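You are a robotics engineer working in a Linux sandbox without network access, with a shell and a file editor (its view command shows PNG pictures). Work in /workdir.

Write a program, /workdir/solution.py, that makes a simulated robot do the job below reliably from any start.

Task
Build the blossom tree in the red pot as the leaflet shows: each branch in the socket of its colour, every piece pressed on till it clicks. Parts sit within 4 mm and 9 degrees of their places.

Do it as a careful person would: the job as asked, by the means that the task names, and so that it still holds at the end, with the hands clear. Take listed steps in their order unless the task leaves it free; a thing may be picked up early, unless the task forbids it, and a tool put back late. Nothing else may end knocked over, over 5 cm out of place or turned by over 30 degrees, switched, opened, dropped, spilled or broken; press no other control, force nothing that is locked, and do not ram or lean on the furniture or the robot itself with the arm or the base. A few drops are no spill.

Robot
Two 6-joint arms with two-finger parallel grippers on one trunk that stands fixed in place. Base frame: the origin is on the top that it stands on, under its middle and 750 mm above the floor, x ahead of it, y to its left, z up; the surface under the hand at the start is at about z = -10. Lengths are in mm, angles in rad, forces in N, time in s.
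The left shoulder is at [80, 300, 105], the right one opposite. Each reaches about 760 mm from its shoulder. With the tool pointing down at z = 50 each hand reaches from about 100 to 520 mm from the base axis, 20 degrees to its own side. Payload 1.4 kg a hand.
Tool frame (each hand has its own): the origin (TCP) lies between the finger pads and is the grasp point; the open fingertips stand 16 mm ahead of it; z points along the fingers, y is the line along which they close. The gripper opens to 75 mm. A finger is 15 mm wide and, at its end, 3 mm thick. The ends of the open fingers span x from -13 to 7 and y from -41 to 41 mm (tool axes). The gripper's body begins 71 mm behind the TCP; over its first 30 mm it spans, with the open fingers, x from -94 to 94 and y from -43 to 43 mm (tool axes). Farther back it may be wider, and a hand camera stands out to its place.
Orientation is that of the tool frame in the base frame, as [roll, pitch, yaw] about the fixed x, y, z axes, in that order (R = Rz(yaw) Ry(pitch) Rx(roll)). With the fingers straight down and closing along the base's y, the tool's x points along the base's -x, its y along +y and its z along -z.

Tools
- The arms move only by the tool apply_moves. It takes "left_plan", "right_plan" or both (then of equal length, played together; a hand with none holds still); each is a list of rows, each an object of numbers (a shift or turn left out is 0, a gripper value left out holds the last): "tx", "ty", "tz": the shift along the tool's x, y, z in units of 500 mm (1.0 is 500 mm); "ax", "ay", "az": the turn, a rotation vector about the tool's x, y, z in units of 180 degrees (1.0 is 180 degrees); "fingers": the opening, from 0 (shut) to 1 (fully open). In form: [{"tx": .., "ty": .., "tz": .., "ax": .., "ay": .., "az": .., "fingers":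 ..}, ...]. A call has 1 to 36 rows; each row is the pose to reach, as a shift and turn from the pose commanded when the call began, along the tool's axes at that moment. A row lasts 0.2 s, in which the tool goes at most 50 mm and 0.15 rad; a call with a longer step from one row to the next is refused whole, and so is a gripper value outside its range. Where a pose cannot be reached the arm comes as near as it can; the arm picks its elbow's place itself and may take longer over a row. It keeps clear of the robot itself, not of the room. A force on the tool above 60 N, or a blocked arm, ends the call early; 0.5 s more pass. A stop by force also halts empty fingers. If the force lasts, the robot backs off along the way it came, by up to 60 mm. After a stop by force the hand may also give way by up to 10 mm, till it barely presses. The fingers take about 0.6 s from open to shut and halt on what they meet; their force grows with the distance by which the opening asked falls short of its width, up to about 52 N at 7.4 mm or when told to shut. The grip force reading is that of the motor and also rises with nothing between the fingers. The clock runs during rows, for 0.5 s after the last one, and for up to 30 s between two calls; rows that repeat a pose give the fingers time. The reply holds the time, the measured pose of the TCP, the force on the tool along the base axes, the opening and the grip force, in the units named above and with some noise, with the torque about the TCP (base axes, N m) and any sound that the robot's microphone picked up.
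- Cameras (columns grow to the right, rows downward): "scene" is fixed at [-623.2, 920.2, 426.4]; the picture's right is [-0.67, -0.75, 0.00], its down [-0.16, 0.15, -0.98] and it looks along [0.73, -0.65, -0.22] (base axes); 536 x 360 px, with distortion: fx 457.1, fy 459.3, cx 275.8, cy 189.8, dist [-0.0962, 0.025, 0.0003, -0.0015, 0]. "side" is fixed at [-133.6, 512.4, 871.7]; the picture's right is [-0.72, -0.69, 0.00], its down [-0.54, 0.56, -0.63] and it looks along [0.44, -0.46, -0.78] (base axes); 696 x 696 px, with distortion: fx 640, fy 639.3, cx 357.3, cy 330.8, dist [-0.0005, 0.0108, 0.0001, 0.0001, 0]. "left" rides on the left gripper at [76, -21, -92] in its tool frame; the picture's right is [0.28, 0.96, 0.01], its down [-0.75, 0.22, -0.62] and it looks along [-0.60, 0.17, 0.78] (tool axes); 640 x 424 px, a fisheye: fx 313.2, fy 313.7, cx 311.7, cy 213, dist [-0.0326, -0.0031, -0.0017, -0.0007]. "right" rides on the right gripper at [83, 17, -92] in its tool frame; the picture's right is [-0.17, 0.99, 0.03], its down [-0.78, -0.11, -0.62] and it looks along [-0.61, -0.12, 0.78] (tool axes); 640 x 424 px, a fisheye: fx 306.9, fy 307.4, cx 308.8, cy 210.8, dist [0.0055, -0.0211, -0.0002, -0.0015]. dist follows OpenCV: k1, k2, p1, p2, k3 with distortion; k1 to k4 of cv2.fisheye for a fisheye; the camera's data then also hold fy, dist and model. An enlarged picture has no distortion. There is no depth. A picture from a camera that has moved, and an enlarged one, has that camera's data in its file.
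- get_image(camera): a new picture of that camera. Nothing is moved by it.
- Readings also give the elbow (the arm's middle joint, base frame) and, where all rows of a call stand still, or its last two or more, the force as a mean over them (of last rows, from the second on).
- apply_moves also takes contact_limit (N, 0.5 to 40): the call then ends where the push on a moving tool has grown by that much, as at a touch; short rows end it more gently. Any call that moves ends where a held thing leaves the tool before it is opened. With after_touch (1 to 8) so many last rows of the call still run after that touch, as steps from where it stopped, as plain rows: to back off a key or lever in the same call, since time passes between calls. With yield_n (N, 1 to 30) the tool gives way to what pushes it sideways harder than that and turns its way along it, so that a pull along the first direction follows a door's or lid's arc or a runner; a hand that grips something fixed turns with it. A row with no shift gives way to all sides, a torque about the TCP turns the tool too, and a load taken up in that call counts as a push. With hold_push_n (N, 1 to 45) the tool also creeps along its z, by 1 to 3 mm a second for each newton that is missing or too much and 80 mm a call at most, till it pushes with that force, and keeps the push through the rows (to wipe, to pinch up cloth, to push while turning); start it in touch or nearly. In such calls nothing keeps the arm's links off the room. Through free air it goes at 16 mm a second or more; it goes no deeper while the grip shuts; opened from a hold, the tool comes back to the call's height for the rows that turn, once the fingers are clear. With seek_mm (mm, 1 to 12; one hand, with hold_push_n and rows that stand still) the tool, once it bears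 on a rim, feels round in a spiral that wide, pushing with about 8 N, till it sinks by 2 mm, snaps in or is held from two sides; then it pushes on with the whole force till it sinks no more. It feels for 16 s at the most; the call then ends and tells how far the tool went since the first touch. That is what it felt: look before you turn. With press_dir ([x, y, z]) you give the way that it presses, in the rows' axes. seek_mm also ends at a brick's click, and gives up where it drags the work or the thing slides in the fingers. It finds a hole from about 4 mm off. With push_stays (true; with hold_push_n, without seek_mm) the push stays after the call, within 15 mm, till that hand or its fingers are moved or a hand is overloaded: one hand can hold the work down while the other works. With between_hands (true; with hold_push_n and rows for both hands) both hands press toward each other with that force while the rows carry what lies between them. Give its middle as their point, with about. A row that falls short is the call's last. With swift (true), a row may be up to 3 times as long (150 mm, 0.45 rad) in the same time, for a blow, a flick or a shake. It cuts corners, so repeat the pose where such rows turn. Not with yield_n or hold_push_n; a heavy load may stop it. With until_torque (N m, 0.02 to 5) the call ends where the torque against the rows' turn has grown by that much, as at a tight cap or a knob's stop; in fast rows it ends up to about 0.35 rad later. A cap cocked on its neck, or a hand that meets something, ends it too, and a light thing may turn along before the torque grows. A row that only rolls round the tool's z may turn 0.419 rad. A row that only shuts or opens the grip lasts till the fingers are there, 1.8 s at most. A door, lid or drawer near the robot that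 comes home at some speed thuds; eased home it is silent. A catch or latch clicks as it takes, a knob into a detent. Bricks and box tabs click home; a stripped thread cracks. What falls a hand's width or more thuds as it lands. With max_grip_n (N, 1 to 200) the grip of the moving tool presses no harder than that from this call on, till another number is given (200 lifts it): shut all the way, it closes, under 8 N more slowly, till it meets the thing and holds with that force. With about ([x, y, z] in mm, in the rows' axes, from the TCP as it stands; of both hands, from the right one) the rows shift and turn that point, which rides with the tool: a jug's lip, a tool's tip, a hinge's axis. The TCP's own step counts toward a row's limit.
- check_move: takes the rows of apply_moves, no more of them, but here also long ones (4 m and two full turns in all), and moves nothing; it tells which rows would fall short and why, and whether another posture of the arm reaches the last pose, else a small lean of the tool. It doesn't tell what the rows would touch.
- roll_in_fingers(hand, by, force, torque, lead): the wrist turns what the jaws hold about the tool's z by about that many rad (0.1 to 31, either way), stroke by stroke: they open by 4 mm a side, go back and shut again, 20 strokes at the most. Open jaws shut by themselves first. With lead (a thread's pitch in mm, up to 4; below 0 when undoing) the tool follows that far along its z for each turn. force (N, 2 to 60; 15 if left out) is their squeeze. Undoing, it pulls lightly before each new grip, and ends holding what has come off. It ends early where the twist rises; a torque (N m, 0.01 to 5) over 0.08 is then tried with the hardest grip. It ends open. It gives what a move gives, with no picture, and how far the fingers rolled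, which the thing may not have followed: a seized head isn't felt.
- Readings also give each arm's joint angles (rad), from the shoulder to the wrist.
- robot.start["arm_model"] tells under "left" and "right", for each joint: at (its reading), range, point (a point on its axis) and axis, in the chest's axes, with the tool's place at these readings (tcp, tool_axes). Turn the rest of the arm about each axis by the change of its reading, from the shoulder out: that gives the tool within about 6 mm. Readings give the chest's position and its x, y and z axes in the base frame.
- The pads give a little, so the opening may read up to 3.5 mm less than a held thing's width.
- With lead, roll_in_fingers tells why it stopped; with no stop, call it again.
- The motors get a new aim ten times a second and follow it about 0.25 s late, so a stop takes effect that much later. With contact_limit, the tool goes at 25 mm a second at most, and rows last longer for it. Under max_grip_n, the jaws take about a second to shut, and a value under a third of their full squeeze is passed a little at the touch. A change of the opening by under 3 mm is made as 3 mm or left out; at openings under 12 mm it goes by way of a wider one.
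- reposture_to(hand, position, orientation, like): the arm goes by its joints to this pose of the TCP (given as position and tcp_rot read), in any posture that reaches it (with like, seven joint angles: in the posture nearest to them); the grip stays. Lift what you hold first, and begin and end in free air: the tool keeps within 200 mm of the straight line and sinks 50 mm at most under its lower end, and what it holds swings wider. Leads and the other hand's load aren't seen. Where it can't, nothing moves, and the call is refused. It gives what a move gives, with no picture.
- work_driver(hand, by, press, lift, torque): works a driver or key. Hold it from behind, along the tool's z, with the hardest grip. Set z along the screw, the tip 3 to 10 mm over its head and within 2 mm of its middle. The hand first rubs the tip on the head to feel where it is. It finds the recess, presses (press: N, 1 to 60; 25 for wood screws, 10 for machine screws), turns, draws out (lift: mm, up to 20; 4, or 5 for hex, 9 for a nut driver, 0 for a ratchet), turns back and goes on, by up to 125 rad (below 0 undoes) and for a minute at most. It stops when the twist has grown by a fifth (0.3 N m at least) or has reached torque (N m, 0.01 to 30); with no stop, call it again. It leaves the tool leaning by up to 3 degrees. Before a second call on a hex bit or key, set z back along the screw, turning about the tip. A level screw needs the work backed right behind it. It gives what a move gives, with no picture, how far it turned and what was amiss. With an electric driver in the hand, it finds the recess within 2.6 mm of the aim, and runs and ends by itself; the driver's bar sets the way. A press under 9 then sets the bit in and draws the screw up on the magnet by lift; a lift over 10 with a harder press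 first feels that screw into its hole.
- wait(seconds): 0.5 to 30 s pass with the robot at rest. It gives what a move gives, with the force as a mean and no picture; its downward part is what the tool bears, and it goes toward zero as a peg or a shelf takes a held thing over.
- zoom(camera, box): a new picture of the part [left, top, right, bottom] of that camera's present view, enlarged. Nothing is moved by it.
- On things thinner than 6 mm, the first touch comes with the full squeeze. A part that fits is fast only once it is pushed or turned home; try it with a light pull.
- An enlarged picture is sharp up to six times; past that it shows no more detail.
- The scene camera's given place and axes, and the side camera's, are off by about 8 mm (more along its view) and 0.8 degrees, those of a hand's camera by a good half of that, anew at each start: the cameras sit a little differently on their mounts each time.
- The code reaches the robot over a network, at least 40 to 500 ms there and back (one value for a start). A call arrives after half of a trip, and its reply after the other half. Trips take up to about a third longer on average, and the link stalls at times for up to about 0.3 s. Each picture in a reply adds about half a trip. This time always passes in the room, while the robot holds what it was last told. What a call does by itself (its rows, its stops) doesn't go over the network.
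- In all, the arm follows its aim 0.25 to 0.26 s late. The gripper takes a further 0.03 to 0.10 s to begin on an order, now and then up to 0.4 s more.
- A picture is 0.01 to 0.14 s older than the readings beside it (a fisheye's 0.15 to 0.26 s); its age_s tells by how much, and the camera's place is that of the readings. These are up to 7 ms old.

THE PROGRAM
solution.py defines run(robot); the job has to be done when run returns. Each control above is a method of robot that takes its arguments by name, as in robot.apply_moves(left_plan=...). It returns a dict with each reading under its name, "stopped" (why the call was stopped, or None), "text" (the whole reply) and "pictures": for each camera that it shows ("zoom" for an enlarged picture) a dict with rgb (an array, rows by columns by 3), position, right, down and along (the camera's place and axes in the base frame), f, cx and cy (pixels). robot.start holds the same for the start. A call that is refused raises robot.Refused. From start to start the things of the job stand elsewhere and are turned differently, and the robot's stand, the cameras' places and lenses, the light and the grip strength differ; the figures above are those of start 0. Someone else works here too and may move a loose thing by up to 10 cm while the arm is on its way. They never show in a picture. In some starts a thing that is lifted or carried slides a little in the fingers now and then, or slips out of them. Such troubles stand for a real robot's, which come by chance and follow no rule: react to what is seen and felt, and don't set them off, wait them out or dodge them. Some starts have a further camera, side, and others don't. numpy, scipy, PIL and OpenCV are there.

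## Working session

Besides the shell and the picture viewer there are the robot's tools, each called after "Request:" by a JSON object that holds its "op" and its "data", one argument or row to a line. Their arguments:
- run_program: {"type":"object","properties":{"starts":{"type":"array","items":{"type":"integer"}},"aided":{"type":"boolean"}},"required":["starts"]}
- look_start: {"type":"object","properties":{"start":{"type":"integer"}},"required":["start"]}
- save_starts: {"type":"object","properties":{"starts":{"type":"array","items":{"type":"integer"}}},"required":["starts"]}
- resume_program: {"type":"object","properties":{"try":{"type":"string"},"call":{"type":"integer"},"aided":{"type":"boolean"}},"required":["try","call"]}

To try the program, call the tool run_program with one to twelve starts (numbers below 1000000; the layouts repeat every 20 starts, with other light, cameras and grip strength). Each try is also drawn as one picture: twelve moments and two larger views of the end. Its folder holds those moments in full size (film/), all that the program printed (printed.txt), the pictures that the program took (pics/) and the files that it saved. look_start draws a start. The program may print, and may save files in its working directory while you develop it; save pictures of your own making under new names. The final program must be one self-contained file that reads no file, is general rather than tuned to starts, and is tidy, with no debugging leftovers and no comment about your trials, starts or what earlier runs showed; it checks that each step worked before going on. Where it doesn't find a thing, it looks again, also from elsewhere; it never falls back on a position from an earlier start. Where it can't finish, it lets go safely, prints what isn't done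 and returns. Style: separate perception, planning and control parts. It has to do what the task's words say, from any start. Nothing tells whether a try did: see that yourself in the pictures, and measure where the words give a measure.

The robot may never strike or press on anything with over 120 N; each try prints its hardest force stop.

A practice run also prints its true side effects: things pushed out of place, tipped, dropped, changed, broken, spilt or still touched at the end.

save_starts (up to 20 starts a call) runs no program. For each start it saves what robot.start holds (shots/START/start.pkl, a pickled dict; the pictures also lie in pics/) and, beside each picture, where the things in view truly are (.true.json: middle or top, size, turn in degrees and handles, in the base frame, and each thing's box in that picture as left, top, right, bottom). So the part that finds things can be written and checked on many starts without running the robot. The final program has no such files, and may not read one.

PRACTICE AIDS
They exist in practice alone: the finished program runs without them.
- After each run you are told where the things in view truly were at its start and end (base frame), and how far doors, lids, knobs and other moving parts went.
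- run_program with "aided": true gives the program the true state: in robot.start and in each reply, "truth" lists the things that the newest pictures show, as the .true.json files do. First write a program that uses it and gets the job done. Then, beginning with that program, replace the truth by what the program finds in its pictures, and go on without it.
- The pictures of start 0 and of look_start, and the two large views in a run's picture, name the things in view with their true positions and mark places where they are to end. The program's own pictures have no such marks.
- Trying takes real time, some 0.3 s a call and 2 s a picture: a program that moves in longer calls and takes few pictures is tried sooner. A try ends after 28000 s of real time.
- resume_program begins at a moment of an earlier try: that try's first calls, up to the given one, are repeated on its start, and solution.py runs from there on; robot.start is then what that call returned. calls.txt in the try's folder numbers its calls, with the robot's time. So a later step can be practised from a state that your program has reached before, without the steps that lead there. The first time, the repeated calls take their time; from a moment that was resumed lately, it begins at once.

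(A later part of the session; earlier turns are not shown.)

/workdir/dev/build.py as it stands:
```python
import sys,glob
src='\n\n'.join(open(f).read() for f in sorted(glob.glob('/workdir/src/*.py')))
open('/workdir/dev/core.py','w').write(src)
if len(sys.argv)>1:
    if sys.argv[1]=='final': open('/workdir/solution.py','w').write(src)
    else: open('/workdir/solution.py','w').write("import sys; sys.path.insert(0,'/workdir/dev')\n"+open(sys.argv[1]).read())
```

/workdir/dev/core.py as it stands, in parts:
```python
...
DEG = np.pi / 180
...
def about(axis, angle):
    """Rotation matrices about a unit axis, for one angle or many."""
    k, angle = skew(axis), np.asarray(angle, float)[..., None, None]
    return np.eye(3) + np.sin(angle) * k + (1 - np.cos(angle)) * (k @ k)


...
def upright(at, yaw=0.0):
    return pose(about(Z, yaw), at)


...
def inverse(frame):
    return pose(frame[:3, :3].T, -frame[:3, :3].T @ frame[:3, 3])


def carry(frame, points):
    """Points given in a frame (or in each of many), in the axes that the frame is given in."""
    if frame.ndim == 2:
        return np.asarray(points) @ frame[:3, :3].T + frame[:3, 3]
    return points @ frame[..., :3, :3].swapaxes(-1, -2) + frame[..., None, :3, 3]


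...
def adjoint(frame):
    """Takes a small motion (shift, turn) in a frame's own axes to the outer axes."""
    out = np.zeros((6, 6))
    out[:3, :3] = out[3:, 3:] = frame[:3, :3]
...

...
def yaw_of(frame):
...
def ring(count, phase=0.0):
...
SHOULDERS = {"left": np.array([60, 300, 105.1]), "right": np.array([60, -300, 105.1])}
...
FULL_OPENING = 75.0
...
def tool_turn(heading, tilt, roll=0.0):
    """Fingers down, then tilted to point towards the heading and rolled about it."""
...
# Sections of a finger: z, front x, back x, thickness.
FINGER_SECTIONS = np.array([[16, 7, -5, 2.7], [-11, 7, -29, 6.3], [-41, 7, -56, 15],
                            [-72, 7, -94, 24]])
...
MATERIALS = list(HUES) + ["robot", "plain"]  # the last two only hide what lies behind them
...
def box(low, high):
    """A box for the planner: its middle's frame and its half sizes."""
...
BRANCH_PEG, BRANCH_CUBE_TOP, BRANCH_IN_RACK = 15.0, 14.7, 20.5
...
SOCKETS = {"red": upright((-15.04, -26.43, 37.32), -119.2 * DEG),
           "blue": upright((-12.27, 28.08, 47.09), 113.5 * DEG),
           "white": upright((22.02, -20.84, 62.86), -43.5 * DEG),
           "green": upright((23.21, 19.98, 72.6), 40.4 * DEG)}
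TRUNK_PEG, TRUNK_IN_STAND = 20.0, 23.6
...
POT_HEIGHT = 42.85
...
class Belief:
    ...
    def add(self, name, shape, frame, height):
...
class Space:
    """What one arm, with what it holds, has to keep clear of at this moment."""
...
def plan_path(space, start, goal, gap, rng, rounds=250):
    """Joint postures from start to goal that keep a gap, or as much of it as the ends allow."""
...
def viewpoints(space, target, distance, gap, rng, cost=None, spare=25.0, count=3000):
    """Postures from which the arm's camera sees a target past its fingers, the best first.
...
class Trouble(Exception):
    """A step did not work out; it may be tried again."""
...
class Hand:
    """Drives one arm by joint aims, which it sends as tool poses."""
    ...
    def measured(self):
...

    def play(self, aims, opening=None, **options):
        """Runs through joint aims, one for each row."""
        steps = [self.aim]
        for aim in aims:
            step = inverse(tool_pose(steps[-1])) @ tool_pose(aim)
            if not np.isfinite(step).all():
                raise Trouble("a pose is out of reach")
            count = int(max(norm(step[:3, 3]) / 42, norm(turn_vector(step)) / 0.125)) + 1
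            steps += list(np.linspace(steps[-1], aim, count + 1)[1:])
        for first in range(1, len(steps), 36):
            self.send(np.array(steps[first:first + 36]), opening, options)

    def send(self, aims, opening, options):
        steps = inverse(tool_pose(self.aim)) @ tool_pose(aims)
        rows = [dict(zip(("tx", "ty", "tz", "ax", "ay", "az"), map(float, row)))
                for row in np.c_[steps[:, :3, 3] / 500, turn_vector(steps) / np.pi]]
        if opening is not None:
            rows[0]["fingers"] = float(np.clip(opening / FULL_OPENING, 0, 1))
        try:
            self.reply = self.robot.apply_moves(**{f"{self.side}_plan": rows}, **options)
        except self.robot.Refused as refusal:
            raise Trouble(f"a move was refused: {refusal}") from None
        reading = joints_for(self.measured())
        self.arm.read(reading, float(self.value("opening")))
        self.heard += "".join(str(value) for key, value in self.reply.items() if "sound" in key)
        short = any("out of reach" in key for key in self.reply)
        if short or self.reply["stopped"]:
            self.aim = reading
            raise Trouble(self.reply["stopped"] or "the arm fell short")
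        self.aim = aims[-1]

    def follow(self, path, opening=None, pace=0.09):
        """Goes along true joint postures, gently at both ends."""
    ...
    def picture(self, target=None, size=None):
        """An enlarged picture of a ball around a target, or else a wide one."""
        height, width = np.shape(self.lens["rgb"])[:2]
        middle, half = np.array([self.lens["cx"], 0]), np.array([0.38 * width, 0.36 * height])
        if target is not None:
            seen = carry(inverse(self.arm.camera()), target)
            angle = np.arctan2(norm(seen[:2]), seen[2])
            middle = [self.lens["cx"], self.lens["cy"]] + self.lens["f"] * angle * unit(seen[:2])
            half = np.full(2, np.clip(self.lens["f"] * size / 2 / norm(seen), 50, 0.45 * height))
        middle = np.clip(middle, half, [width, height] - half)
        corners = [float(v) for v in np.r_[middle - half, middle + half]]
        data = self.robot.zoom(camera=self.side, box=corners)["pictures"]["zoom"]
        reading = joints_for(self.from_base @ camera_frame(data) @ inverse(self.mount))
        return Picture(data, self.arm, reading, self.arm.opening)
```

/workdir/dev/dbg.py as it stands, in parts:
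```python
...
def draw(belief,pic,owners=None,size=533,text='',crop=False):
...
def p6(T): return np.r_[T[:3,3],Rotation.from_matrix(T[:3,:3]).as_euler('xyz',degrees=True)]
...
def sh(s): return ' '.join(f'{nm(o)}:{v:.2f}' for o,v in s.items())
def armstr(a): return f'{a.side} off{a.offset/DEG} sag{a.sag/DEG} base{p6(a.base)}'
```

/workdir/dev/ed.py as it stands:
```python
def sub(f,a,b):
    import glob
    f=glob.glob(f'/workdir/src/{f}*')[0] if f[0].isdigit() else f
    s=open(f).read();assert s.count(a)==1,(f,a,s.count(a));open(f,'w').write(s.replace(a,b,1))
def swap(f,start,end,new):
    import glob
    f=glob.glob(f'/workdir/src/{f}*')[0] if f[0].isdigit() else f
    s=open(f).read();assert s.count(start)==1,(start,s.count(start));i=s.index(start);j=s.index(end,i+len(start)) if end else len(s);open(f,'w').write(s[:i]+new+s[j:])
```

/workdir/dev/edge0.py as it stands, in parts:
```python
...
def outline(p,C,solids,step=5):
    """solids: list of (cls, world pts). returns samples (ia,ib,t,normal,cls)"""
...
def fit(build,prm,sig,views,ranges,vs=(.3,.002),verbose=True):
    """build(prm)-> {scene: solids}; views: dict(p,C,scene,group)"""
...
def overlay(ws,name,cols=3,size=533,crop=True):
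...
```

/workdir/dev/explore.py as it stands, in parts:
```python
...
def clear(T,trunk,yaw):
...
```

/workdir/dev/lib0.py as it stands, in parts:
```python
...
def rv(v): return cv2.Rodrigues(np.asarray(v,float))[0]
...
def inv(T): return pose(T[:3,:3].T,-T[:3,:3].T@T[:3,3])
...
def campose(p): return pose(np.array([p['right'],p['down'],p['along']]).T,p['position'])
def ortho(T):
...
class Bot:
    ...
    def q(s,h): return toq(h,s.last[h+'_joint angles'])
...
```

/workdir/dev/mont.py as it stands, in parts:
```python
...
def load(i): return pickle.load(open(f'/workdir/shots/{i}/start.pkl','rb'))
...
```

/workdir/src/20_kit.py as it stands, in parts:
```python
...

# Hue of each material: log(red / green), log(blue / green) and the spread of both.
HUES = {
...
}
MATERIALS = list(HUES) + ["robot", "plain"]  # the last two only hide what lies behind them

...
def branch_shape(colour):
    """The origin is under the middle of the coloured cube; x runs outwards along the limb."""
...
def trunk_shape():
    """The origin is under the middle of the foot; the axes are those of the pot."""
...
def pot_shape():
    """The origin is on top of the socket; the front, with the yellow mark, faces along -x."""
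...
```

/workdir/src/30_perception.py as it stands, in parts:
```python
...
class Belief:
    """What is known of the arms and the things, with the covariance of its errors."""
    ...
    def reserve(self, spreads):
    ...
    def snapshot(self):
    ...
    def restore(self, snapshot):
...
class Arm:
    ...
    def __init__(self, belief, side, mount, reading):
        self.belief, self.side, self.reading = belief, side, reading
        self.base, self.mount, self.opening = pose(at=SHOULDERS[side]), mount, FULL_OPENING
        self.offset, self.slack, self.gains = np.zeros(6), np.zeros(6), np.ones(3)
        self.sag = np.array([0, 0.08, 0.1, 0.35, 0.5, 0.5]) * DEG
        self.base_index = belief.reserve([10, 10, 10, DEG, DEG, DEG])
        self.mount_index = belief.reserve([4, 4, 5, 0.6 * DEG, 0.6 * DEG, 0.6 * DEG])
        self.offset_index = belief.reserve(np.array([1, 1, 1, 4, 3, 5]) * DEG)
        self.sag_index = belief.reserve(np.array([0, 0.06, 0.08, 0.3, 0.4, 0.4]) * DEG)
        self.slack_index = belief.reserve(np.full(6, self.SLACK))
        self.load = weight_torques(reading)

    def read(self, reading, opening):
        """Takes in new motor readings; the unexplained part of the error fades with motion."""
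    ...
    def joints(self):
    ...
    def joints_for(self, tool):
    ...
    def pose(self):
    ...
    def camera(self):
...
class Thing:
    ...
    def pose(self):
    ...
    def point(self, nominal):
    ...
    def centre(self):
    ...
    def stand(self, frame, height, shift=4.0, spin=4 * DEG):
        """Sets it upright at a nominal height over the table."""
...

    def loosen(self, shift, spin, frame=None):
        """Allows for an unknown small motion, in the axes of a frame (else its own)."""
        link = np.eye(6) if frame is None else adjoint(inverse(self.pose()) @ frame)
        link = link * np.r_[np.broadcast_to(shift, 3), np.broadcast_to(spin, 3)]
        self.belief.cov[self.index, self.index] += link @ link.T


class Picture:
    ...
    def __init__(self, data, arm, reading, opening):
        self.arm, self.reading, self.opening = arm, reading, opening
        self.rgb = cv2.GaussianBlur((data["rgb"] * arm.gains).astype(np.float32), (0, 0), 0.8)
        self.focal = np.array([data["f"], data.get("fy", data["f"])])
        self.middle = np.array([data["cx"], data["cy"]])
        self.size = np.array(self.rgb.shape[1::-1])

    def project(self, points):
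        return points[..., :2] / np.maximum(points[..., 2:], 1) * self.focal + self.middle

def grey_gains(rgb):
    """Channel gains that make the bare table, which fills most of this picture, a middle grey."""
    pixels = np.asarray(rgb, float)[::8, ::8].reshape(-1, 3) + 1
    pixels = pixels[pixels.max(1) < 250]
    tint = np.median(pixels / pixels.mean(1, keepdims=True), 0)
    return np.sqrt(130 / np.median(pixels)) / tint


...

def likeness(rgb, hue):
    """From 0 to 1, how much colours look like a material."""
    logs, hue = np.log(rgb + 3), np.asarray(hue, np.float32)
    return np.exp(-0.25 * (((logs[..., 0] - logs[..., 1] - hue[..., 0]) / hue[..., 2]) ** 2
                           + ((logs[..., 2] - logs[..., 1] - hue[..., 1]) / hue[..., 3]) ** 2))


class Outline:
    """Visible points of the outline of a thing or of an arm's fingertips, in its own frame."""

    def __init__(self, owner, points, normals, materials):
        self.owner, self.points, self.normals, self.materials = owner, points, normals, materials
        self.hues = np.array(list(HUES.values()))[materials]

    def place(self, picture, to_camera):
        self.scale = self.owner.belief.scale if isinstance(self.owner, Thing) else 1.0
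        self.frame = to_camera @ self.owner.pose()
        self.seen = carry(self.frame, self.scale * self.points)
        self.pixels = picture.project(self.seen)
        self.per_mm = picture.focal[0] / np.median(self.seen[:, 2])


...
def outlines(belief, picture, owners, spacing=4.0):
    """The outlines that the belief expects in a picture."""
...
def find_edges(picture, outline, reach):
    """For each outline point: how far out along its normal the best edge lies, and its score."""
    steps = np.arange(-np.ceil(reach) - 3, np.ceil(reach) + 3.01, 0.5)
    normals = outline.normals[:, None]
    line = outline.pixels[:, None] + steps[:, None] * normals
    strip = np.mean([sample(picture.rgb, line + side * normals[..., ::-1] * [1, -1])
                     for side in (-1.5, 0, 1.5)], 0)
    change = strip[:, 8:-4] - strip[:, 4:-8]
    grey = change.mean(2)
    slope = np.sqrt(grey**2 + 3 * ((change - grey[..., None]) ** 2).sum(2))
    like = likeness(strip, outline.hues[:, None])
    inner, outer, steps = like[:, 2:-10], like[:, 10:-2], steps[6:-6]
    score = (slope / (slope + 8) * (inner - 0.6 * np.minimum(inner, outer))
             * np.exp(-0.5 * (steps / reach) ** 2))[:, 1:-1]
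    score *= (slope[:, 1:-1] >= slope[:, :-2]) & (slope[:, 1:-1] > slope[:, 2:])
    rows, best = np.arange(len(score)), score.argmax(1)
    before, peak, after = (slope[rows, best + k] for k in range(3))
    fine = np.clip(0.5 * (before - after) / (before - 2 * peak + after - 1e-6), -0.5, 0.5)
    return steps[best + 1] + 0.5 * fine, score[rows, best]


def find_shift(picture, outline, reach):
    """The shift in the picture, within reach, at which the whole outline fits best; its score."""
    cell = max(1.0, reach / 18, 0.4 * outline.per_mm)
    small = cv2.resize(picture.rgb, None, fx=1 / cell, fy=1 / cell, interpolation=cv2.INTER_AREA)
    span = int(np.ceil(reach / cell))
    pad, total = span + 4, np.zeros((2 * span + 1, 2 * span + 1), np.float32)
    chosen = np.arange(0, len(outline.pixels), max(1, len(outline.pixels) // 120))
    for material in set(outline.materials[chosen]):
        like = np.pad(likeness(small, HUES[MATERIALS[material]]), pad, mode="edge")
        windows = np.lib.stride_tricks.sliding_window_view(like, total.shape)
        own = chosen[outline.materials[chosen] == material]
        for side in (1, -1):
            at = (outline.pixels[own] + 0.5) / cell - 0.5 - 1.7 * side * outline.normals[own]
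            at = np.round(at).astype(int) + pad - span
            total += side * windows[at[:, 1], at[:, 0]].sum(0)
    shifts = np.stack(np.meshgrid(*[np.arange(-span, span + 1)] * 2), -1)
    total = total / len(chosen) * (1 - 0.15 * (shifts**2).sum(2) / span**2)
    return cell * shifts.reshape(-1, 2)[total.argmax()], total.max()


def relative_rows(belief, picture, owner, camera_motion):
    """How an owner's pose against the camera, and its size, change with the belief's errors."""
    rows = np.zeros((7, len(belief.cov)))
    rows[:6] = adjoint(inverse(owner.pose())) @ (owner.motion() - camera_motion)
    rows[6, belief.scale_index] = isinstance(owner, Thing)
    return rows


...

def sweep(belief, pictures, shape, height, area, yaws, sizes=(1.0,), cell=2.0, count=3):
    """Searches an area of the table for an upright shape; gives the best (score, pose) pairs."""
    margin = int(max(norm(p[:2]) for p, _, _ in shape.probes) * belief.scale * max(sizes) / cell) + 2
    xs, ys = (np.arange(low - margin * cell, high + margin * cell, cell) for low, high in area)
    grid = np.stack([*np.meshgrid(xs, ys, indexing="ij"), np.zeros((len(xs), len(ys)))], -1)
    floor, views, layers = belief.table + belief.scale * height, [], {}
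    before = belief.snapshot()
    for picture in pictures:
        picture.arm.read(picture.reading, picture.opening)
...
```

View /workdir/view/a.png

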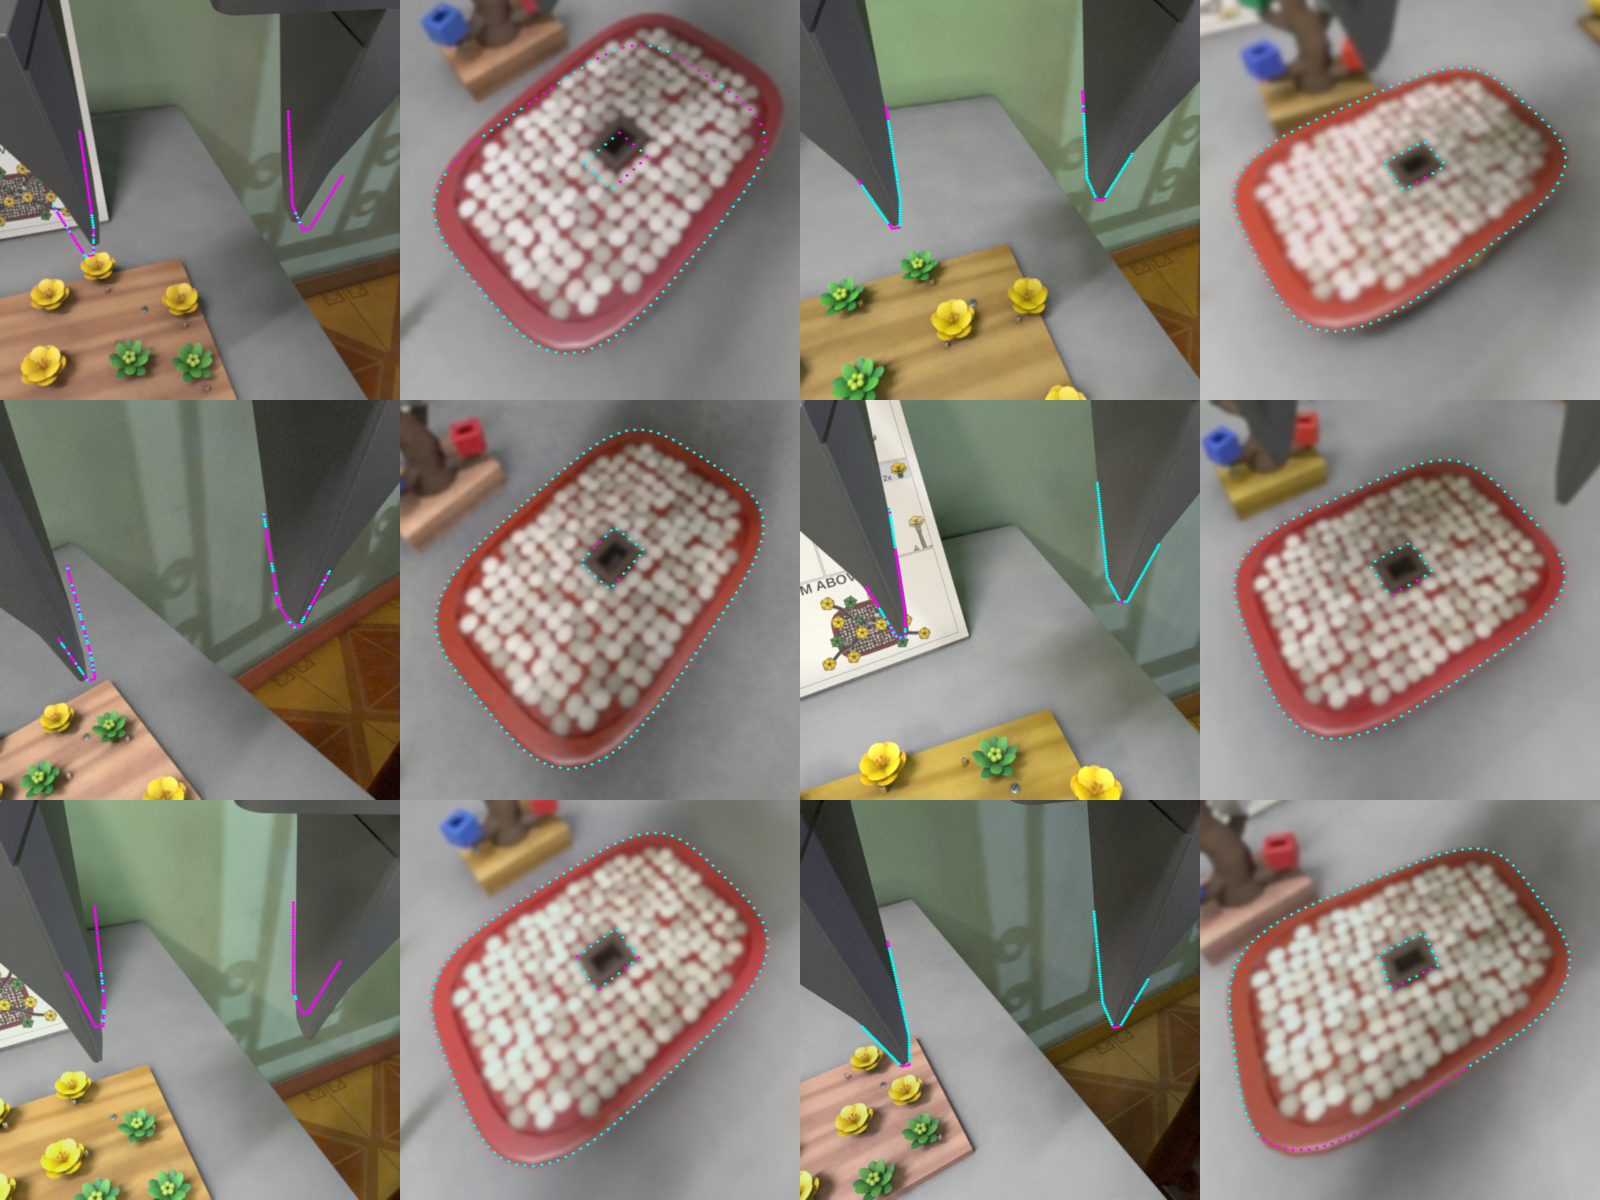

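```bash
cd /workdir/dev; python3 - <<'E'
from ed import *
swap('20','# Hue of each material','MATERIALS =','''# How each material looks: hue and its tolerance (degrees), least and most saturation, least and
# most brightness.
HUES = {
    "bark": (18, 16, 0.25, 0.6, 0, 115), "pin": (72, 16, 0.35, 0.85, 50, 999),
    "red": (358, 17, 0.45, 1, 0, 999), "blue": (222, 22, 0.45, 1, 0, 999),
    "green": (130, 24, 0.42, 1, 0, 999), "white": (0, 180, 0, 0.14, 110, 999),
    "stem": (95, 28, 0.42, 1, 0, 130), "petal": (46, 13, 0.72, 1, 0, 999),
    "leaf": (112, 26, 0.45, 1, 0, 999), "dark": (25, 40, 0, 0.5, 0, 90),
    "finger": (0, 180, 0, 0.15, 0, 90),
}
''')
swap('30','def likeness','class Outline','''def likeness(rgb, look):
    """From 0 to 1, how much colours look like a material."""
    hue, saturation, value = cv2.split(cv2.cvtColor(rgb + 2, cv2.COLOR_RGB2HSV))
    middle, tolerance, pale, deep, dim, bright = np.moveaxis(np.asarray(look, np.float32), -1, 0)
    faults = [(abs((hue - middle + 180) % 360 - 180) - tolerance) / 12,
              np.maximum(pale - saturation, saturation - deep) / 0.14,
              np.maximum(dim - value, value - bright) / 40]
    return np.exp(-sum(np.maximum(fault, 0) ** 2 for fault in faults))


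def contrast(change):
    grey = change.mean(-1)
    return np.sqrt(grey**2 + 3 * ((change - grey[..., None]) ** 2).sum(-1))


def edge_score(slope, inner, outer):
    """Rates an edge by its contrast and by the material's being on its inner side only."""
    return slope / (slope + 8) * (inner - 0.6 * np.minimum(inner, outer))


''')
swap('30','    change = strip[:, 8:-4]','    score *=','''    slope, steps = contrast(strip[:, 8:-4] - strip[:, 4:-8]), steps[6:-6]
    like = likeness(strip, outline.hues[:, None])
    score = edge_score(slope, like[:, 2:-10], like[:, 10:-2]) * np.exp(-0.5 * (steps / reach) ** 2)
    score = score[:, 1:-1]
''')
swap('30','    cell = max(1.0, reach / 18','def relative_rows','''    cell = max(1.0, reach / 30, 0.5 * outline.per_mm)
    small = cv2.resize(picture.rgb, None, fx=1 / cell, fy=1 / cell, interpolation=cv2.INTER_AREA)
    span = int(np.ceil(reach / cell))
    chosen = slice(None, None, max(1, len(outline.pixels) // 120))
    pixels, normals = (outline.pixels[chosen] + 0.5) / cell - 0.5, outline.normals[chosen]

    def around(image, at):
        padded, (x, y) = np.pad(image, span + 4, mode="edge"), np.round(at).astype(int).T + 4
        return np.lib.stride_tricks.sliding_window_view(padded, (2 * span + 1,) * 2)[y, x]

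    slope, inner, outer = np.zeros((3, len(pixels), 2 * span + 1, 2 * span + 1), np.float32)
    across, down = (cv2.Sobel(small, -1, *order, scale=0.25) for order in ((1, 0), (0, 1)))
    slopes = [contrast(np.float32(x) * across + np.float32(y) * down) for x, y, _ in ring(16)[:8]]
    bins = np.round(np.arctan2(normals[:, 1], normals[:, 0]) * 8 / np.pi) % 8
    for k in range(8):
        slope[bins == k] = around(np.maximum(slopes[k] - slopes[k - 4], 0) / 2, pixels[bins == k])
    for material in set(outline.materials[chosen]):
        like, own = likeness(small, HUES[MATERIALS[material]]), outline.materials[chosen] == material
        inner[own], outer[own] = (around(like, (pixels + d * normals)[own]) for d in (-1.5, 1.5))
    shifts = np.stack(np.meshgrid(*[np.arange(-span, span + 1)] * 2), -1)
    total = edge_score(slope, inner, outer).mean(0) * (1 - 0.15 * (shifts**2).sum(2) / span**2)
    return cell * shifts.reshape(-1, 2)[total.argmax()], total.max()


''')
E
python3 build.py; cat > u3.py <<'E'
import edge0
from edge0 import *
D5=pickle.load(open('../runs/005_start0/data.pkl','rb'));V=[];x=pickle.load(open('ba0.pkl','rb'))['x']
for p in D5['pics']:
    print(p['cam'],p['tag'],p['f'],'dist' in p,p['read']['left_opening'],p['read']['right_opening'])
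    if p['cam']=='left':
        r=p['read'];M=pose(Rot.from_euler('xyz',r['left_tcp_rot']).as_matrix(),r['left_position'])
        V.append(dict(p=p,C=ortho(inv(M)@campose(p))@pose(rv(np.radians(x[6:9])),x[9:12]),scene=p['tag'],group=0))
C=ortho(np.mean([w['C'] for w in V],0))
for w in V:w['C']=C
def fing(q,op):
    so=[]
    for s in(1,-1):
        rims=[np.array([[f,s*(op/2+i),z],[b,s*(op/2+i),z],[f2,s*(op/2+o),z],[b,s*(op/2+o),z]]) for z,f,f2,b,i,o in q['s']]
        so+=[('finger',np.vstack(rims[i:i+2])) for i in range(len(rims)-1)]
        so+=[('finger#',np.vstack([rims[-1],[[7,s*op/2,-70],[7,s*(op/2+24),-70],[-90,s*op/2,-70],[-90,s*(op/2+24),-70]]]))]
    return [('hand' if c=='finger#' else c,x) for c,x in so]
f=fit(lambda q:{t:fing(q,75*t) for t in(1,.4,.16,0)},dict(s=[[16,7,7,-5,0,2.7],[1,7,7,-17,0,4.7],[-11,7,7,-29,.5,6.3]]),{'*':1,'s':[[0,0,0,3,0,1],[3,0,0,5,0,2],[0,0,0,5,2,2]]},V,[4,4,3,3,2,2,1,1,.5,.5,.5],vs=(3,.005))
print(f,V[0]['d']);overlay([v for v in V if 'dist' not in v['p']],'a',2,700)
E
python3 u3.py
```

```text
scene y 1209.7 False 75.0 75.0
scene y 2652.2 False 75.0 75.0
scene x 1189.2 False 75.0 75.0
side x 1864.4 False 75.0 75.0
left 1 313.2 True 75.0 75.0
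left 1 711.7 False 75.0 75.0
left 0.4 313.2 True 29.6 75.0
left 0.4 1420.6 False 29.6 75.0
left 0.16 313.2 True 11.7 75.0
left 0.16 1424.8 False 11.7 75.0
left 0 313.2 True 0.0 75.0
left 0 1420.6 False 0.0 75.0
side x 3057.9 False 0.0 75.0
scene bl 5763.0 False 0.0 75.0
4 859 med 3.88 <1px 0.15 | 4 872 med 1.1 <1px 0.49 | 3 876 med 1.06 <1px 0.49 | 3 871 med 1.04 <1px 0.49 | 2 871 med 1.05 <1px 0.49 | 2 879 med 0.82 <1px 0.57 | 1 877 med 0.73 <1px 0.59 | 1 873 med 0.49 <1px 0.74 | 0.5 878 med 0.49 <1px 0.77 | 0.5 873 med 0.46 <1px 0.77 | 0.5 882 med 0.43 <1px 0.77 | view sd [0. 0. 0. 0. 0. 0.]
{'s': array([[ 16.  ,   7.  ,   7.  ,  -4.18,   0.  ,   2.72],
       [  1.57,   7.  ,   7.  , -17.  ,   0.  ,   5.28],
       [-11.  ,   7.  ,   7.  , -26.84,   0.43,   7.51]])} [-0.8  -1.84 -0.68 -0.    0.01 -0.  ]
```

View /workdir/view/a.png

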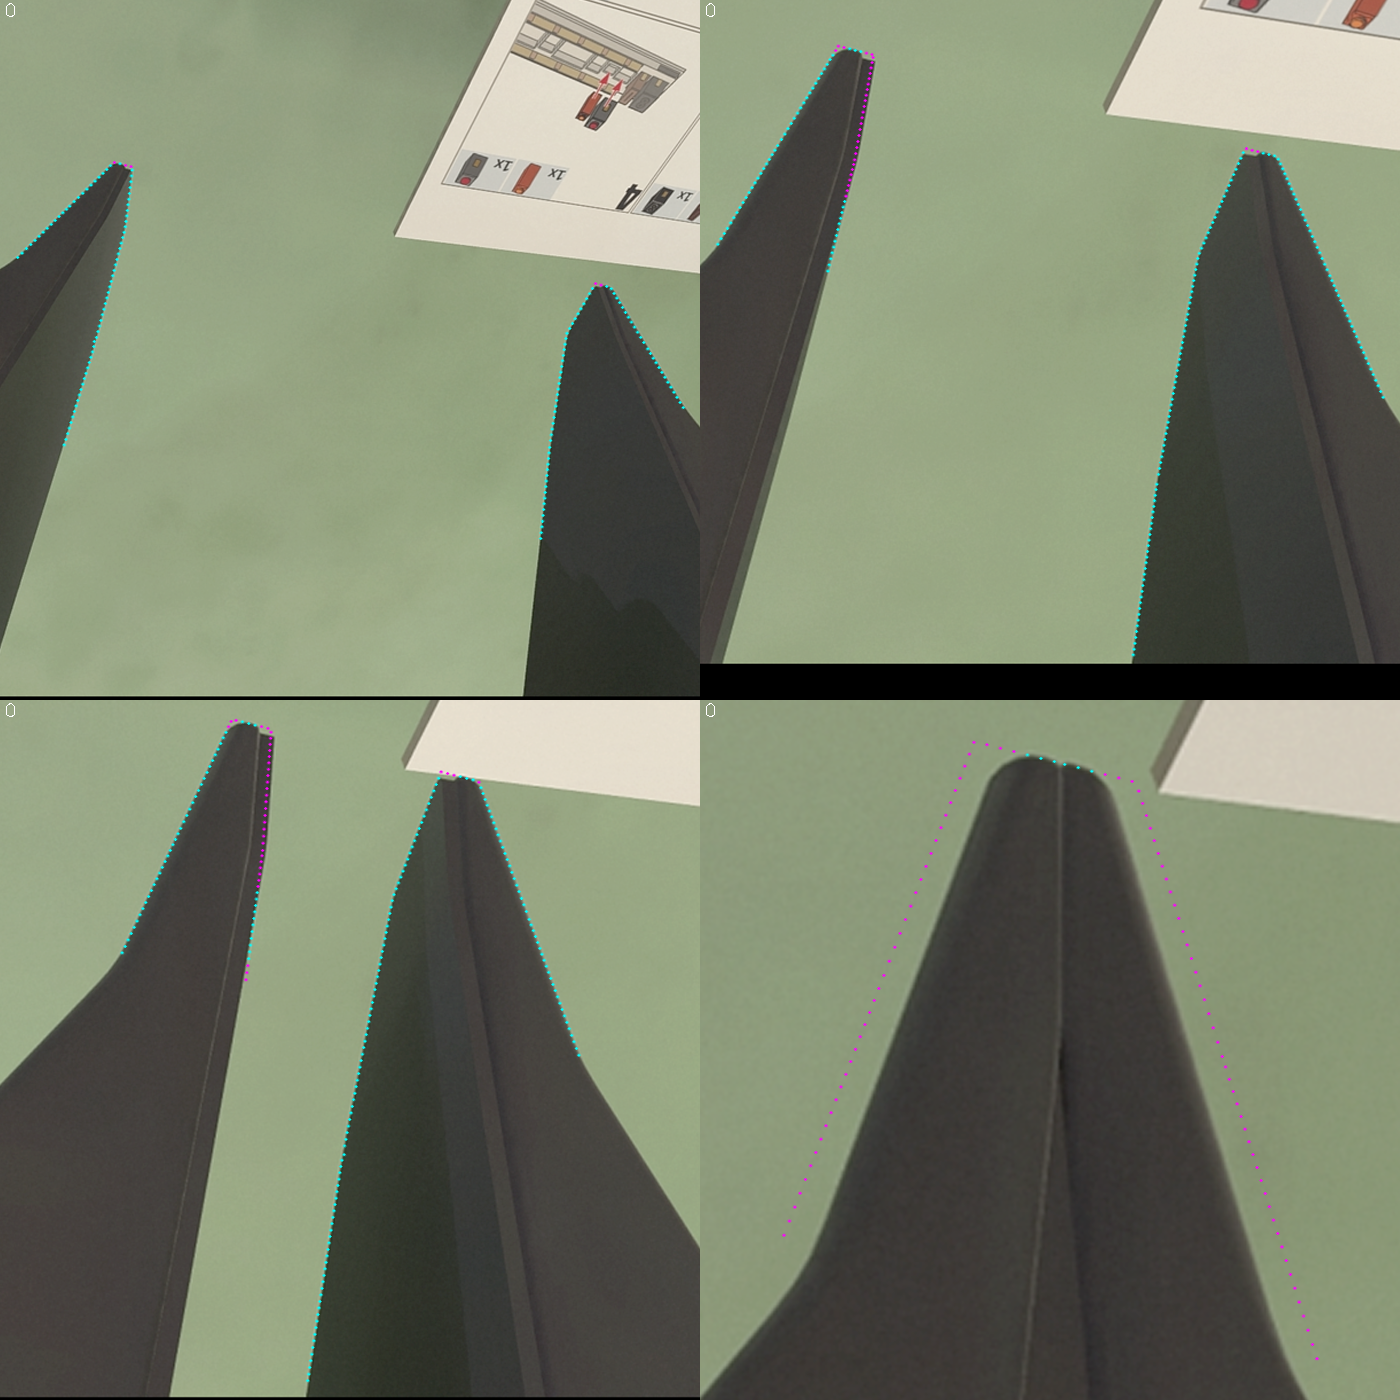

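```bash
cd /workdir/dev; python3 - <<'E'
from ed import *
swap('10','FINGER_SECTIONS =','\n\n\n','''FINGER_SECTIONS = np.array([[15.8, 7, -4.2, 2.7], [-11, 7, -26.8, 7.5], [-41, 7, -56, 18],
                            [-72, 7, -94, 26]])''')
E
python3 build.py; python3 u2.py
```

```text
[0.91 0.93 0.97]
left:0.93 [0.58 2.2  3.81 0.3  0.06 0.27]
left:0.90 [0.4  2.42 3.51 0.38 0.15 0.2 ]
[0.99 1.   1.04]
right:1.00 [ -2.14  -2.42 -11.19   0.12   0.36  -0.26]
right:0.90 [ -2.1   -2.23 -11.62   0.2    0.35  -0.23]
[(np.float64(0.43), array([294., 122.,  15.])), (np.float64(0.41), array([267., 116.,  15.]))]
pot:0.95 [277.2  136.05  36.37  -0.05  -0.    14.91] 0.993
pot:0.91 [277.88 132.84  35.37  -0.01   0.01  14.  ] 0.992
[0.86 0.83 0.84]
left:0.99 [ 0.1  -0.23 -1.28  0.01 -0.11  0.24]
left:0.93 [-0.01 -0.25 -1.24 -0.   -0.06  0.21]
[1.07 0.95 0.92]
right:0.97 [-2.14 -5.13 -0.6   0.1   0.01 -0.55]
right:0.94 [-2.1  -4.98 -1.    0.16 -0.01 -0.52]
[(np.float64(0.51), array([279., 119.,   3.])), (np.float64(0.22), array([300., 128.,  33.]))]
pot:0.98 [292.86 108.3   39.47   0.03   0.03   4.87] 1.007
pot:0.94 [296.92 104.97  38.34   0.04   0.03   8.6 ] 1.015
[1.12 1.05 1.01]
left:0.93 [-4.97 -3.91  2.05 -0.06 -0.03  0.58]
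left:0.97 [-5.02 -3.96  2.04 -0.08  0.    0.58]
[1.12 1.08 1.05]
right:0.94 [-0.28  1.51  7.73 -0.11  0.37  0.1 ]
right:0.89 [-0.18  1.46  7.51 -0.14  0.35  0.12]
[(np.float64(0.43), array([261., 134.,   9.])), (np.float64(0.41), array([240., 125.,  15.]))]
pot:0.95 [242.83 138.97  36.22  -0.02  -0.02  11.49] 0.989
pot:0.86 [244.38 137.85  35.39  -0.02  -0.03  11.35] 0.983
[0.85 0.9  0.85]
left:0.99 [-0.89 -2.35  1.5   0.13 -0.19 -0.16]
left:0.80 [-0.97 -2.27  1.13  0.15 -0.15 -0.22]
[1.01 1.08 1.  ]
right:0.92 [ 3.76 -3.06  2.02  0.18  0.36 -0.6 ]
right:0.87 [ 3.87 -2.94  1.74  0.21  0.32 -0.57]
[(np.float64(0.39), array([252.,  98.,   3.])), (np.float64(0.21), array([255., 122.,  -9.]))]
pot:0.94 [250.88  95.94  37.3    0.    -0.01  -3.48] 0.994
pot:0.92 [254.91  98.37  37.66  -0.03   0.    -1.7 ] 0.989
[0.81 0.89 0.85]
left:0.99 [-0.98  0.77 -9.69  0.03  0.    0.07]
left:0.89 [ -1.17   1.05 -10.02   0.14   0.09  -0.01]
[0.87 0.91 0.85]
right:0.99 [-0.33  2.44  1.86  0.11  0.18 -0.3 ]
right:0.91 [-0.35  2.48  1.58  0.12  0.19 -0.29]
[(np.float64(0.61), array([240., 152.,   9.])), (np.float64(0.21), array([261., 143., -33.]))]
pot:0.96 [243.36 162.12  36.89  -0.03   0.02   7.21] 0.989
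pot:0.72 [245.21 161.56  36.22  -0.02   0.02   6.87] 0.982
[0.79 0.86 0.85]
left:0.96 [ 0.18 -2.83  1.72  0.24 -0.14  0.23]
left:0.92 [-0.02 -2.78  1.6   0.24 -0.05  0.16]
[0.85 0.95 0.93]
right:0.92 [0.2  2.52 6.18 0.04 0.22 0.24]
right:0.98 [0.22 2.58 6.01 0.06 0.21 0.24]
[(np.float64(0.68), array([255., 143.,  -3.])), (np.float64(0.22), array([279., 149., -45.]))]
pot:0.97 [261.27 147.28  35.15  -0.02   0.02  -3.29] 0.969
pot:0.96 [263.48 151.01  35.6   -0.03   0.02  -2.9 ] 0.957
```

```bash
cd /workdir/dev; python3 - <<'E'
from ed import *
sub('30','belief.reserve([4, 4, 5, 0.6 * DEG, 0.6 * DEG, 0.6 * DEG])','belief.reserve([3, 3, 7, 0.5 * DEG, 0.5 * DEG, 0.5 * DEG])')
sub('50','np.array([0.38 * width, 0.36 * height])','np.full(2, 0.4 * height)')
sub('30','def sweep(','''def locate(belief, picture, thing, guesses, reach_mm, companions=()):
    """Fits a thing from the likeliest of some guessed poses in its holder; gives its share."""
    picture.arm.read(picture.reading, picture.opening)
    before, to_camera, rated = belief.snapshot(), inverse(picture.arm.camera()), []
    for guess in guesses:
        thing.local = guess
        for outline in outlines(belief, picture, [thing]):
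            outline.place(picture, to_camera)
            rated.append((find_shift(picture, outline, reach_mm * outline.per_mm)[1], guess))
    best, result = 0.0, before
    for _, guess in sorted(rated, key=lambda pair: -pair[0])[:3]:
        belief.restore(before)
        thing.move_to(guess)
        share = observe(belief, picture, [thing, *companions]).get(thing, 0.0)
        if share > best + 0.02:
            best, result = share, belief.snapshot()
    belief.restore(result)
    return best


def sweep(''')
sub('30','''    def loosen(self, shift, spin, frame=None):''','''    def move_to(self, local):
        """Takes another pose in its holder, as uncertain in the holder's axes as before."""
        link = np.eye(len(self.belief.cov))
        link[self.index, self.index] = adjoint(pose(local[:3, :3].T @ self.local[:3, :3]))
        self.local, self.belief.cov = local, link @ self.belief.cov @ link.T

    def loosen(self, shift, spin, frame=None):''')
E
cat > ../src/60_job.py <<'E'
# ======================================================================================
# The job
# ======================================================================================

ROBOT_FIXTURES = [box((-200, -65, -50), (65, 65, 700)), box((15, -410, -50), (105, 410, 25))]
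UNSEEN_GROUND = [box((130, -700, -50), (700, 900, 75)), box((310, -30, 0), (700, 270, 160)),
                 box((420, -400, 0), (800, 900, 270))]
LOOKOUTS = {"left": (-45, -15, 25), "right": (55, 25, -5)}  # headings, degrees
KIT_AREA, FLOWER_AREA = ((110, 500), (-120, 620)), ((100, 540), (-540, 120))


class Crew:
    """Both hands with what they know: moves that avoid the room, and looking at things."""

    def __init__(self, robot):
        self.belief, self.rng = Belief(), np.random.default_rng(0)
        self.belief.fixtures = ROBOT_FIXTURES + UNSEEN_GROUND
        self.hands = [Hand(robot, self.belief, side) for side in SHOULDERS]
        self.left, self.right = self.hands

    def space(self, hand, **options):
        return Space(self.belief, hand.arm, **options)

    def go(self, hand, goals, gap=14.0, opening=None, tries=3):
        """Moves to the first of some postures that a free path leads to."""
        space = self.space(hand, opening=opening)
        for goal, _ in zip(goals, range(tries)):
            path = plan_path(space, hand.arm.joints(), goal, gap, self.rng)
            if path:
                hand.follow(path, opening)
                return True
        return False

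    def face(self, hand, target, distance, gap=14.0, opening=None, **options):
        """Brings a hand's camera to where it sees a target."""
        space = self.space(hand, opening=opening)
        return self.go(hand, viewpoints(space, target, distance, gap, self.rng, **options), gap,
                       opening)

    def lookout(self, hand, heading):
        """The high posture near the shoulder from which a hand overlooks the table."""
        place = SHOULDERS[hand.side] + about(Z, heading * DEG) @ [235, 0, 80]
        return hand.arm.offset + joints_for(hand.from_base @ pose(tool_turn(heading * DEG, 0.16), place))

    def look(self, hand, things, target=None, size=None):
        picture = hand.picture(things[0].centre() if target is None else target,
                               size or 1.25 * things[0].shape.size)
        return observe(self.belief, picture, things)


class Survey:
    """Finds the parts and calibrates the arms on them."""

    def __init__(self, crew):
        self.crew, self.belief, self.seen_from = crew, crew.belief, {}

    def learn_camera(self, hand):
        """Draws the hand back, then finds the camera's colour cast and its place on the hand."""
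        arm = hand.arm
        hand.follow([arm.joints(), self.crew.lookout(hand, 0)], opening=30)
        for heading in (0,) + LOOKOUTS[hand.side]:
            hand.follow([arm.joints(), self.crew.lookout(hand, heading)], opening=30)
            arm.gains = arm.gains * grey_gains(hand.picture().rgb[:150])
            before, shares = self.belief.snapshot(), []
            for opening in (30, FULL_OPENING):
                hand.play([hand.aim], opening)
                picture = hand.picture(carry(arm.pose(), 5 * Z), opening + 45)
                shares.append(observe(self.belief, picture, [arm]).get(arm, 0))
            if min(shares) > 0.7:
                return
            self.belief.restore(before)
        raise Trouble(f"the {hand.side} camera does not show the fingers")

    def overlook(self, hand, headings):
        pictures = []
        for heading in headings:
            self.crew.go(hand, [self.crew.lookout(hand, heading)])
            pictures.append(hand.picture())
        return pictures

    def fresh_view(self, hand, thing, distance, gap, stride=2.0):
        """A picture of a thing from a posture unlike those that the hand has looked from."""
        earlier = self.seen_from.setdefault(hand.side, [hand.arm.joints()])
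        self.crew.face(hand, thing.centre(), distance, gap, spare=0.75 * distance[0],
                       cost=lambda joints, _: abs(cdist(joints, earlier).min(1) - stride))
        earlier.append(hand.arm.joints())
        return hand.picture(thing.centre(), 1.3 * thing.shape.size)

    def find(self, hand, name, shape, height, yaws, pictures, doubt, **search):
        """Adds a thing to the belief; looks again from other headings till it is found."""
        thing = self.belief.add(name, shape, upright((-500, 0, 0)), height)
        for aside in (0, -15, 15, -30):
            if aside:
                pictures = self.overlook(hand, np.add(LOOKOUTS[hand.side], aside))
            before, results = self.belief.snapshot(), []
            for _, frame in sweep(self.belief, pictures, shape, height, KIT_AREA, yaws, **search):
                for picture in pictures:
                    thing.stand(frame, height, doubt)
                    share = observe(self.belief, picture, [thing]).get(thing, 0)
                    results.append((share * picture.share_shown(thing), self.belief.snapshot(), picture))
                    self.belief.restore(before)
            share, state, picture = max(results, key=lambda result: result[0])
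            if share > 0.55:
                self.belief.restore(state)
                hand.sync()
                return thing, picture
        raise Trouble(f"the {name} was not found")

    def calibrate(self):
        """Finds the pot and learns the arms' errors from views of it."""
        crew, belief = self.crew, self.belief
        for hand in crew.hands:
            self.learn_camera(hand)
        unknown = belief.cov.copy()
        pot, first = self.find(crew.left, "pot", pot_shape(), POT_HEIGHT, np.arange(-60, 61, 6) * DEG,
                               self.overlook(crew.left, LOOKOUTS["left"][:1]), 20.0,
                               sizes=np.linspace(0.85, 1.15, 7), cell=3.0)
        pictures = [first] + self.overlook(crew.right, LOOKOUTS["right"][:1])
        observe(belief, pictures[-1], [pot])
        for hand in crew.hands[::-1]:
            for stride in (0.5, 0.8, 1.2, 1.6, 2, 2):
                pictures.append(self.fresh_view(hand, pot, (190, 280), 30.0, stride))
                observe(belief, pictures[-1], [pot])
            crew.go(hand, [crew.lookout(hand, LOOKOUTS[hand.side][1])], 30.0)
        # The first updates were linearised far from the truth, so the pictures are taken in anew.
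        belief.cov = np.pad(unknown, (0, 6))
        pot.stand(upright(pot.pose()[:3, 3], yaw_of(pot.pose())), POT_HEIGHT, 20.0)
        for picture in pictures:
            observe(belief, picture, [pot])
        for hand in crew.hands:
            hand.sync()
        return pot

    def find_wood(self):
        """Finds the trunk and the branches, and from them the furniture of the work place."""
        left = self.crew.left
        pictures = self.overlook(left, LOOKOUTS["left"])
        trunk, _ = self.find(left, "trunk", trunk_shape(), TRUNK_IN_STAND,
                             np.arange(0, 360, 6) * DEG, pictures, 3.0)
        branches = {colour: self.find(left, f"{colour} branch", branch_shape(colour), BRANCH_IN_RACK,
                                      np.arange(0, 360, 3) * DEG, pictures, 3.0)[0]
                    for colour in SOCKETS}
        for branch in branches.values():
            branch.loosen(0, DEG)
        for thing in [trunk, *branches.values()]:
            observe(self.belief, self.fresh_view(left, thing, (150, 240), 15.0), self.belief.things)
        return trunk, branches
E
python3 - <<'E'
from ed import *
sub('50','''        reading = joints_for(self.measured())
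        self.arm.read(reading, float(self.value("opening")))
''','''        self.sync()
''')
sub('50','self.aim = reading','self.aim = self.arm.reading')
sub('50','''    def play(self''','''    def sync(self):
        self.arm.read(joints_for(self.measured()), float(self.value("opening")))

    def play(self''')
sub('30','''def grey_gains''','''    def share_shown(self, thing):
        pixels = self.project(carry(inverse(self.arm.camera()), thing.point(thing.shape.points)))
        return np.mean(((pixels > 0) & (pixels < self.size)).all(1))


def grey_gains''')
sub('30','self.middle\n\n\n    def share','self.middle\n\n    def share')
E
cat >> dbg.py <<'E'
class Log:
    f=None;n=0;calls=0;t0=time.time();depth=0;time=0
def log(*a):
    if Log.f is None: Log.f=open('log.txt','w');os.makedirs('ov',exist_ok=True)
    print(f'[{Log.calls} {Log.time:.0f}s {time.time()-Log.t0:.0f}]',*a,file=Log.f,flush=True)
class Spy:
    def __init__(s,r): s.r=r;s.start=r.start;s.Refused=r.Refused
    def __getattr__(s,k):
        if k.startswith('__') or k=='r': raise AttributeError(k)
        def f(**kw):
            Log.calls+=1;r=getattr(s.r,k)(**kw);Log.time=r.get('time',Log.time)
            x={k:v for k,v in r.items() if not k.startswith(('left_','right_','chest','truth','text','time','pictures','left joints','right joints')) and v}
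            if x and k=='apply_moves': log('REPLY',x)
            if r.get('truth'): Log.truth=r['truth']
            return r
        return f
    def __getstate__(s): return {}
def hook(job=None):
    """log every picture once, with the belief as it stands when the next robot call is made"""
    ob,lo,pi,se=core.observe,core.locate,Hand.picture,Hand.send;pend=[]
    def flush():
        for p in pend:
            B=p.arm.belief
            if hasattr(p,'txt'): cv2.imwrite(f'ov_{p.n:04d}.jpg',draw(B,p,size=640,text=f'{p.n} {p.arm.side} {p.txt}'))
        pend.clear()
    def observe(B,p,o):
        s=ob(B,p,o)
        if not Log.depth: p.txt=sh(s);log('see',p.n,p.arm.side,p.txt,'| miss' if o[0] not in s else '','s=%.4f'%B.scale)
        return s
    def locate(B,p,t,*a,**k):
        Log.depth+=1;s=lo(B,p,t,*a,**k);Log.depth-=1;p.txt=f'loc {t.name}:{s:.2f}';log('locate',p.n,p.arm.side,p.txt);return s
    def picture(s,*a,**k):
        flush();p=pi(s,*a,**k);p.n=Log.calls;pend.append(p);p.txt=''
        if getattr(Log,'keep',1):
            rgb=p.rgb;p.rgb=None;pickle.dump(p,open(f'pic_{p.n:04d}.pkl','wb'));p.rgb=rgb
        return p
    def send(s,*a,**k): flush();return se(s,*a,**k)
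    core.observe=observe;core.locate=locate;Hand.picture=picture;Hand.send=send;Log.flush=flush;log('start')
def loadpic(run,n):
    import glob
    d=glob.glob(f'/workdir/runs/{run}')[0];p=pickle.load(open(f'{d}/pic_{n:04d}.pkl','rb'))
    p.rgb=cv2.GaussianBlur((cv2.imread(glob.glob(f'{d}/pics/{n:03d}_*.png')[0])[...,::-1]*p.arm.gains).astype(np.float32),(0,0),.8);return p
E
cat > e1.py <<'E'
from dbg import *
def run(robot):
    hook();crew=Crew(Spy(robot));S=Survey(crew);B=crew.belief
    pot=S.calibrate()
    for a in B.arms: log(armstr(a))
    trunk,br=S.find_wood()
    for a in B.arms: log(armstr(a))
    for t in B.things: log(t.name,p6(t.pose()),(t.pose()[2,3]-B.table)/B.scale,p6(inverse(trunk.pose())@t.pose()))
    S.overlook(crew.right,(25,-5));Log.flush();log('end')
E
python3 build.py e1.py
```

```text
(no output)
```

Request:
{"op": "run_program", "data": {
  "starts": [0],
  "aided": true
}}

```text
start 0: the program ran to its end; ended at 162 s after 65 calls; force stops 0; side effects: none; picture: runs/012_start0/film.png
truly, at the start (base frame, mm): tree trunk middle [414.0, 143.0, 73.0], turned -88.0 degrees; red banded branch middle [276.0, 419.0, 30.0], turned -60.0 degrees; blue banded branch middle [373.0, 289.0, 30.0], turned 67.0 degrees; white banded branch middle [369.0, 429.0, 30.0], turned -136.0 degrees; green banded branch middle [280.0, 294.0, 30.0], turned 140.0 degrees; yellow blossom middle [305.0, -120.0, 11.0], turned -82.0 degrees; yellow blossom middle [405.0, -253.0, 11.0], turned -94.0 degrees; yellow blossom middle [298.0, -240.0, 11.0], turned -99.0 degrees; yellow blossom middle [371.0, -357.0, 11.0], turned -71.0 degrees; green leaf sprig middle [280.0, -304.0, 11.0], turned -97.0 degrees; yellow blossom middle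 [414.0, -118.0, 11.0], turned -102.0 degrees; yellow blossom middle [305.0, -185.0, 11.0], turned -88.0 degrees; green leaf sprig middle [330.0, -307.0, 11.0], turned -79.0 degrees; yellow blossom middle [342.0, -247.0, 11.0], turned -94.0 degrees; yellow blossom middle [426.0, -294.0, 11.0], turned -78.0 degrees; green leaf sprig middle [352.0, -183.0, 11.0], turned -91.0 degrees
truly, at the end (base frame, mm): tree trunk middle [414.0, 143.0, 73.0], turned -88.0 degrees; red banded branch middle [276.0, 419.0, 30.0], turned -60.0 degrees; blue banded branch middle [373.0, 289.0, 30.0], turned 67.0 degrees; white banded branch middle [369.0, 429.0, 30.0], turned -136.0 degrees; green banded branch middle [280.0, 294.0, 30.0], turned 140.0 degrees; yellow blossom middle [305.0, -120.0, 11.0], turned -82.0 degrees; yellow blossom middle [405.0, -253.0, 11.0], turned -94.0 degrees; yellow blossom middle [298.0, -240.0, 11.0], turned -99.0 degrees; yellow blossom middle [371.0, -357.0, 11.0], turned -71.0 degrees; green leaf sprig middle [280.0, -304.0, 11.0], turned -97.0 degrees; yellow blossom middle [414.0, -118.0, 11.0], turned -102.0 degrees; yellow blossom middle [305.0, -185.0, 11.0], turned -88.0 degrees; green leaf sprig middle [330.0, -307.0, 11.0], turned -79.0 degrees; yellow blossom middle [342.0, -247.0, 11.0], turned -94.0 degrees; yellow blossom middle [426.0, -294.0, 11.0], turned -78.0 degrees; green leaf sprig middle [352.0, -183.0, 11.0], turned -91.0 degrees
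```

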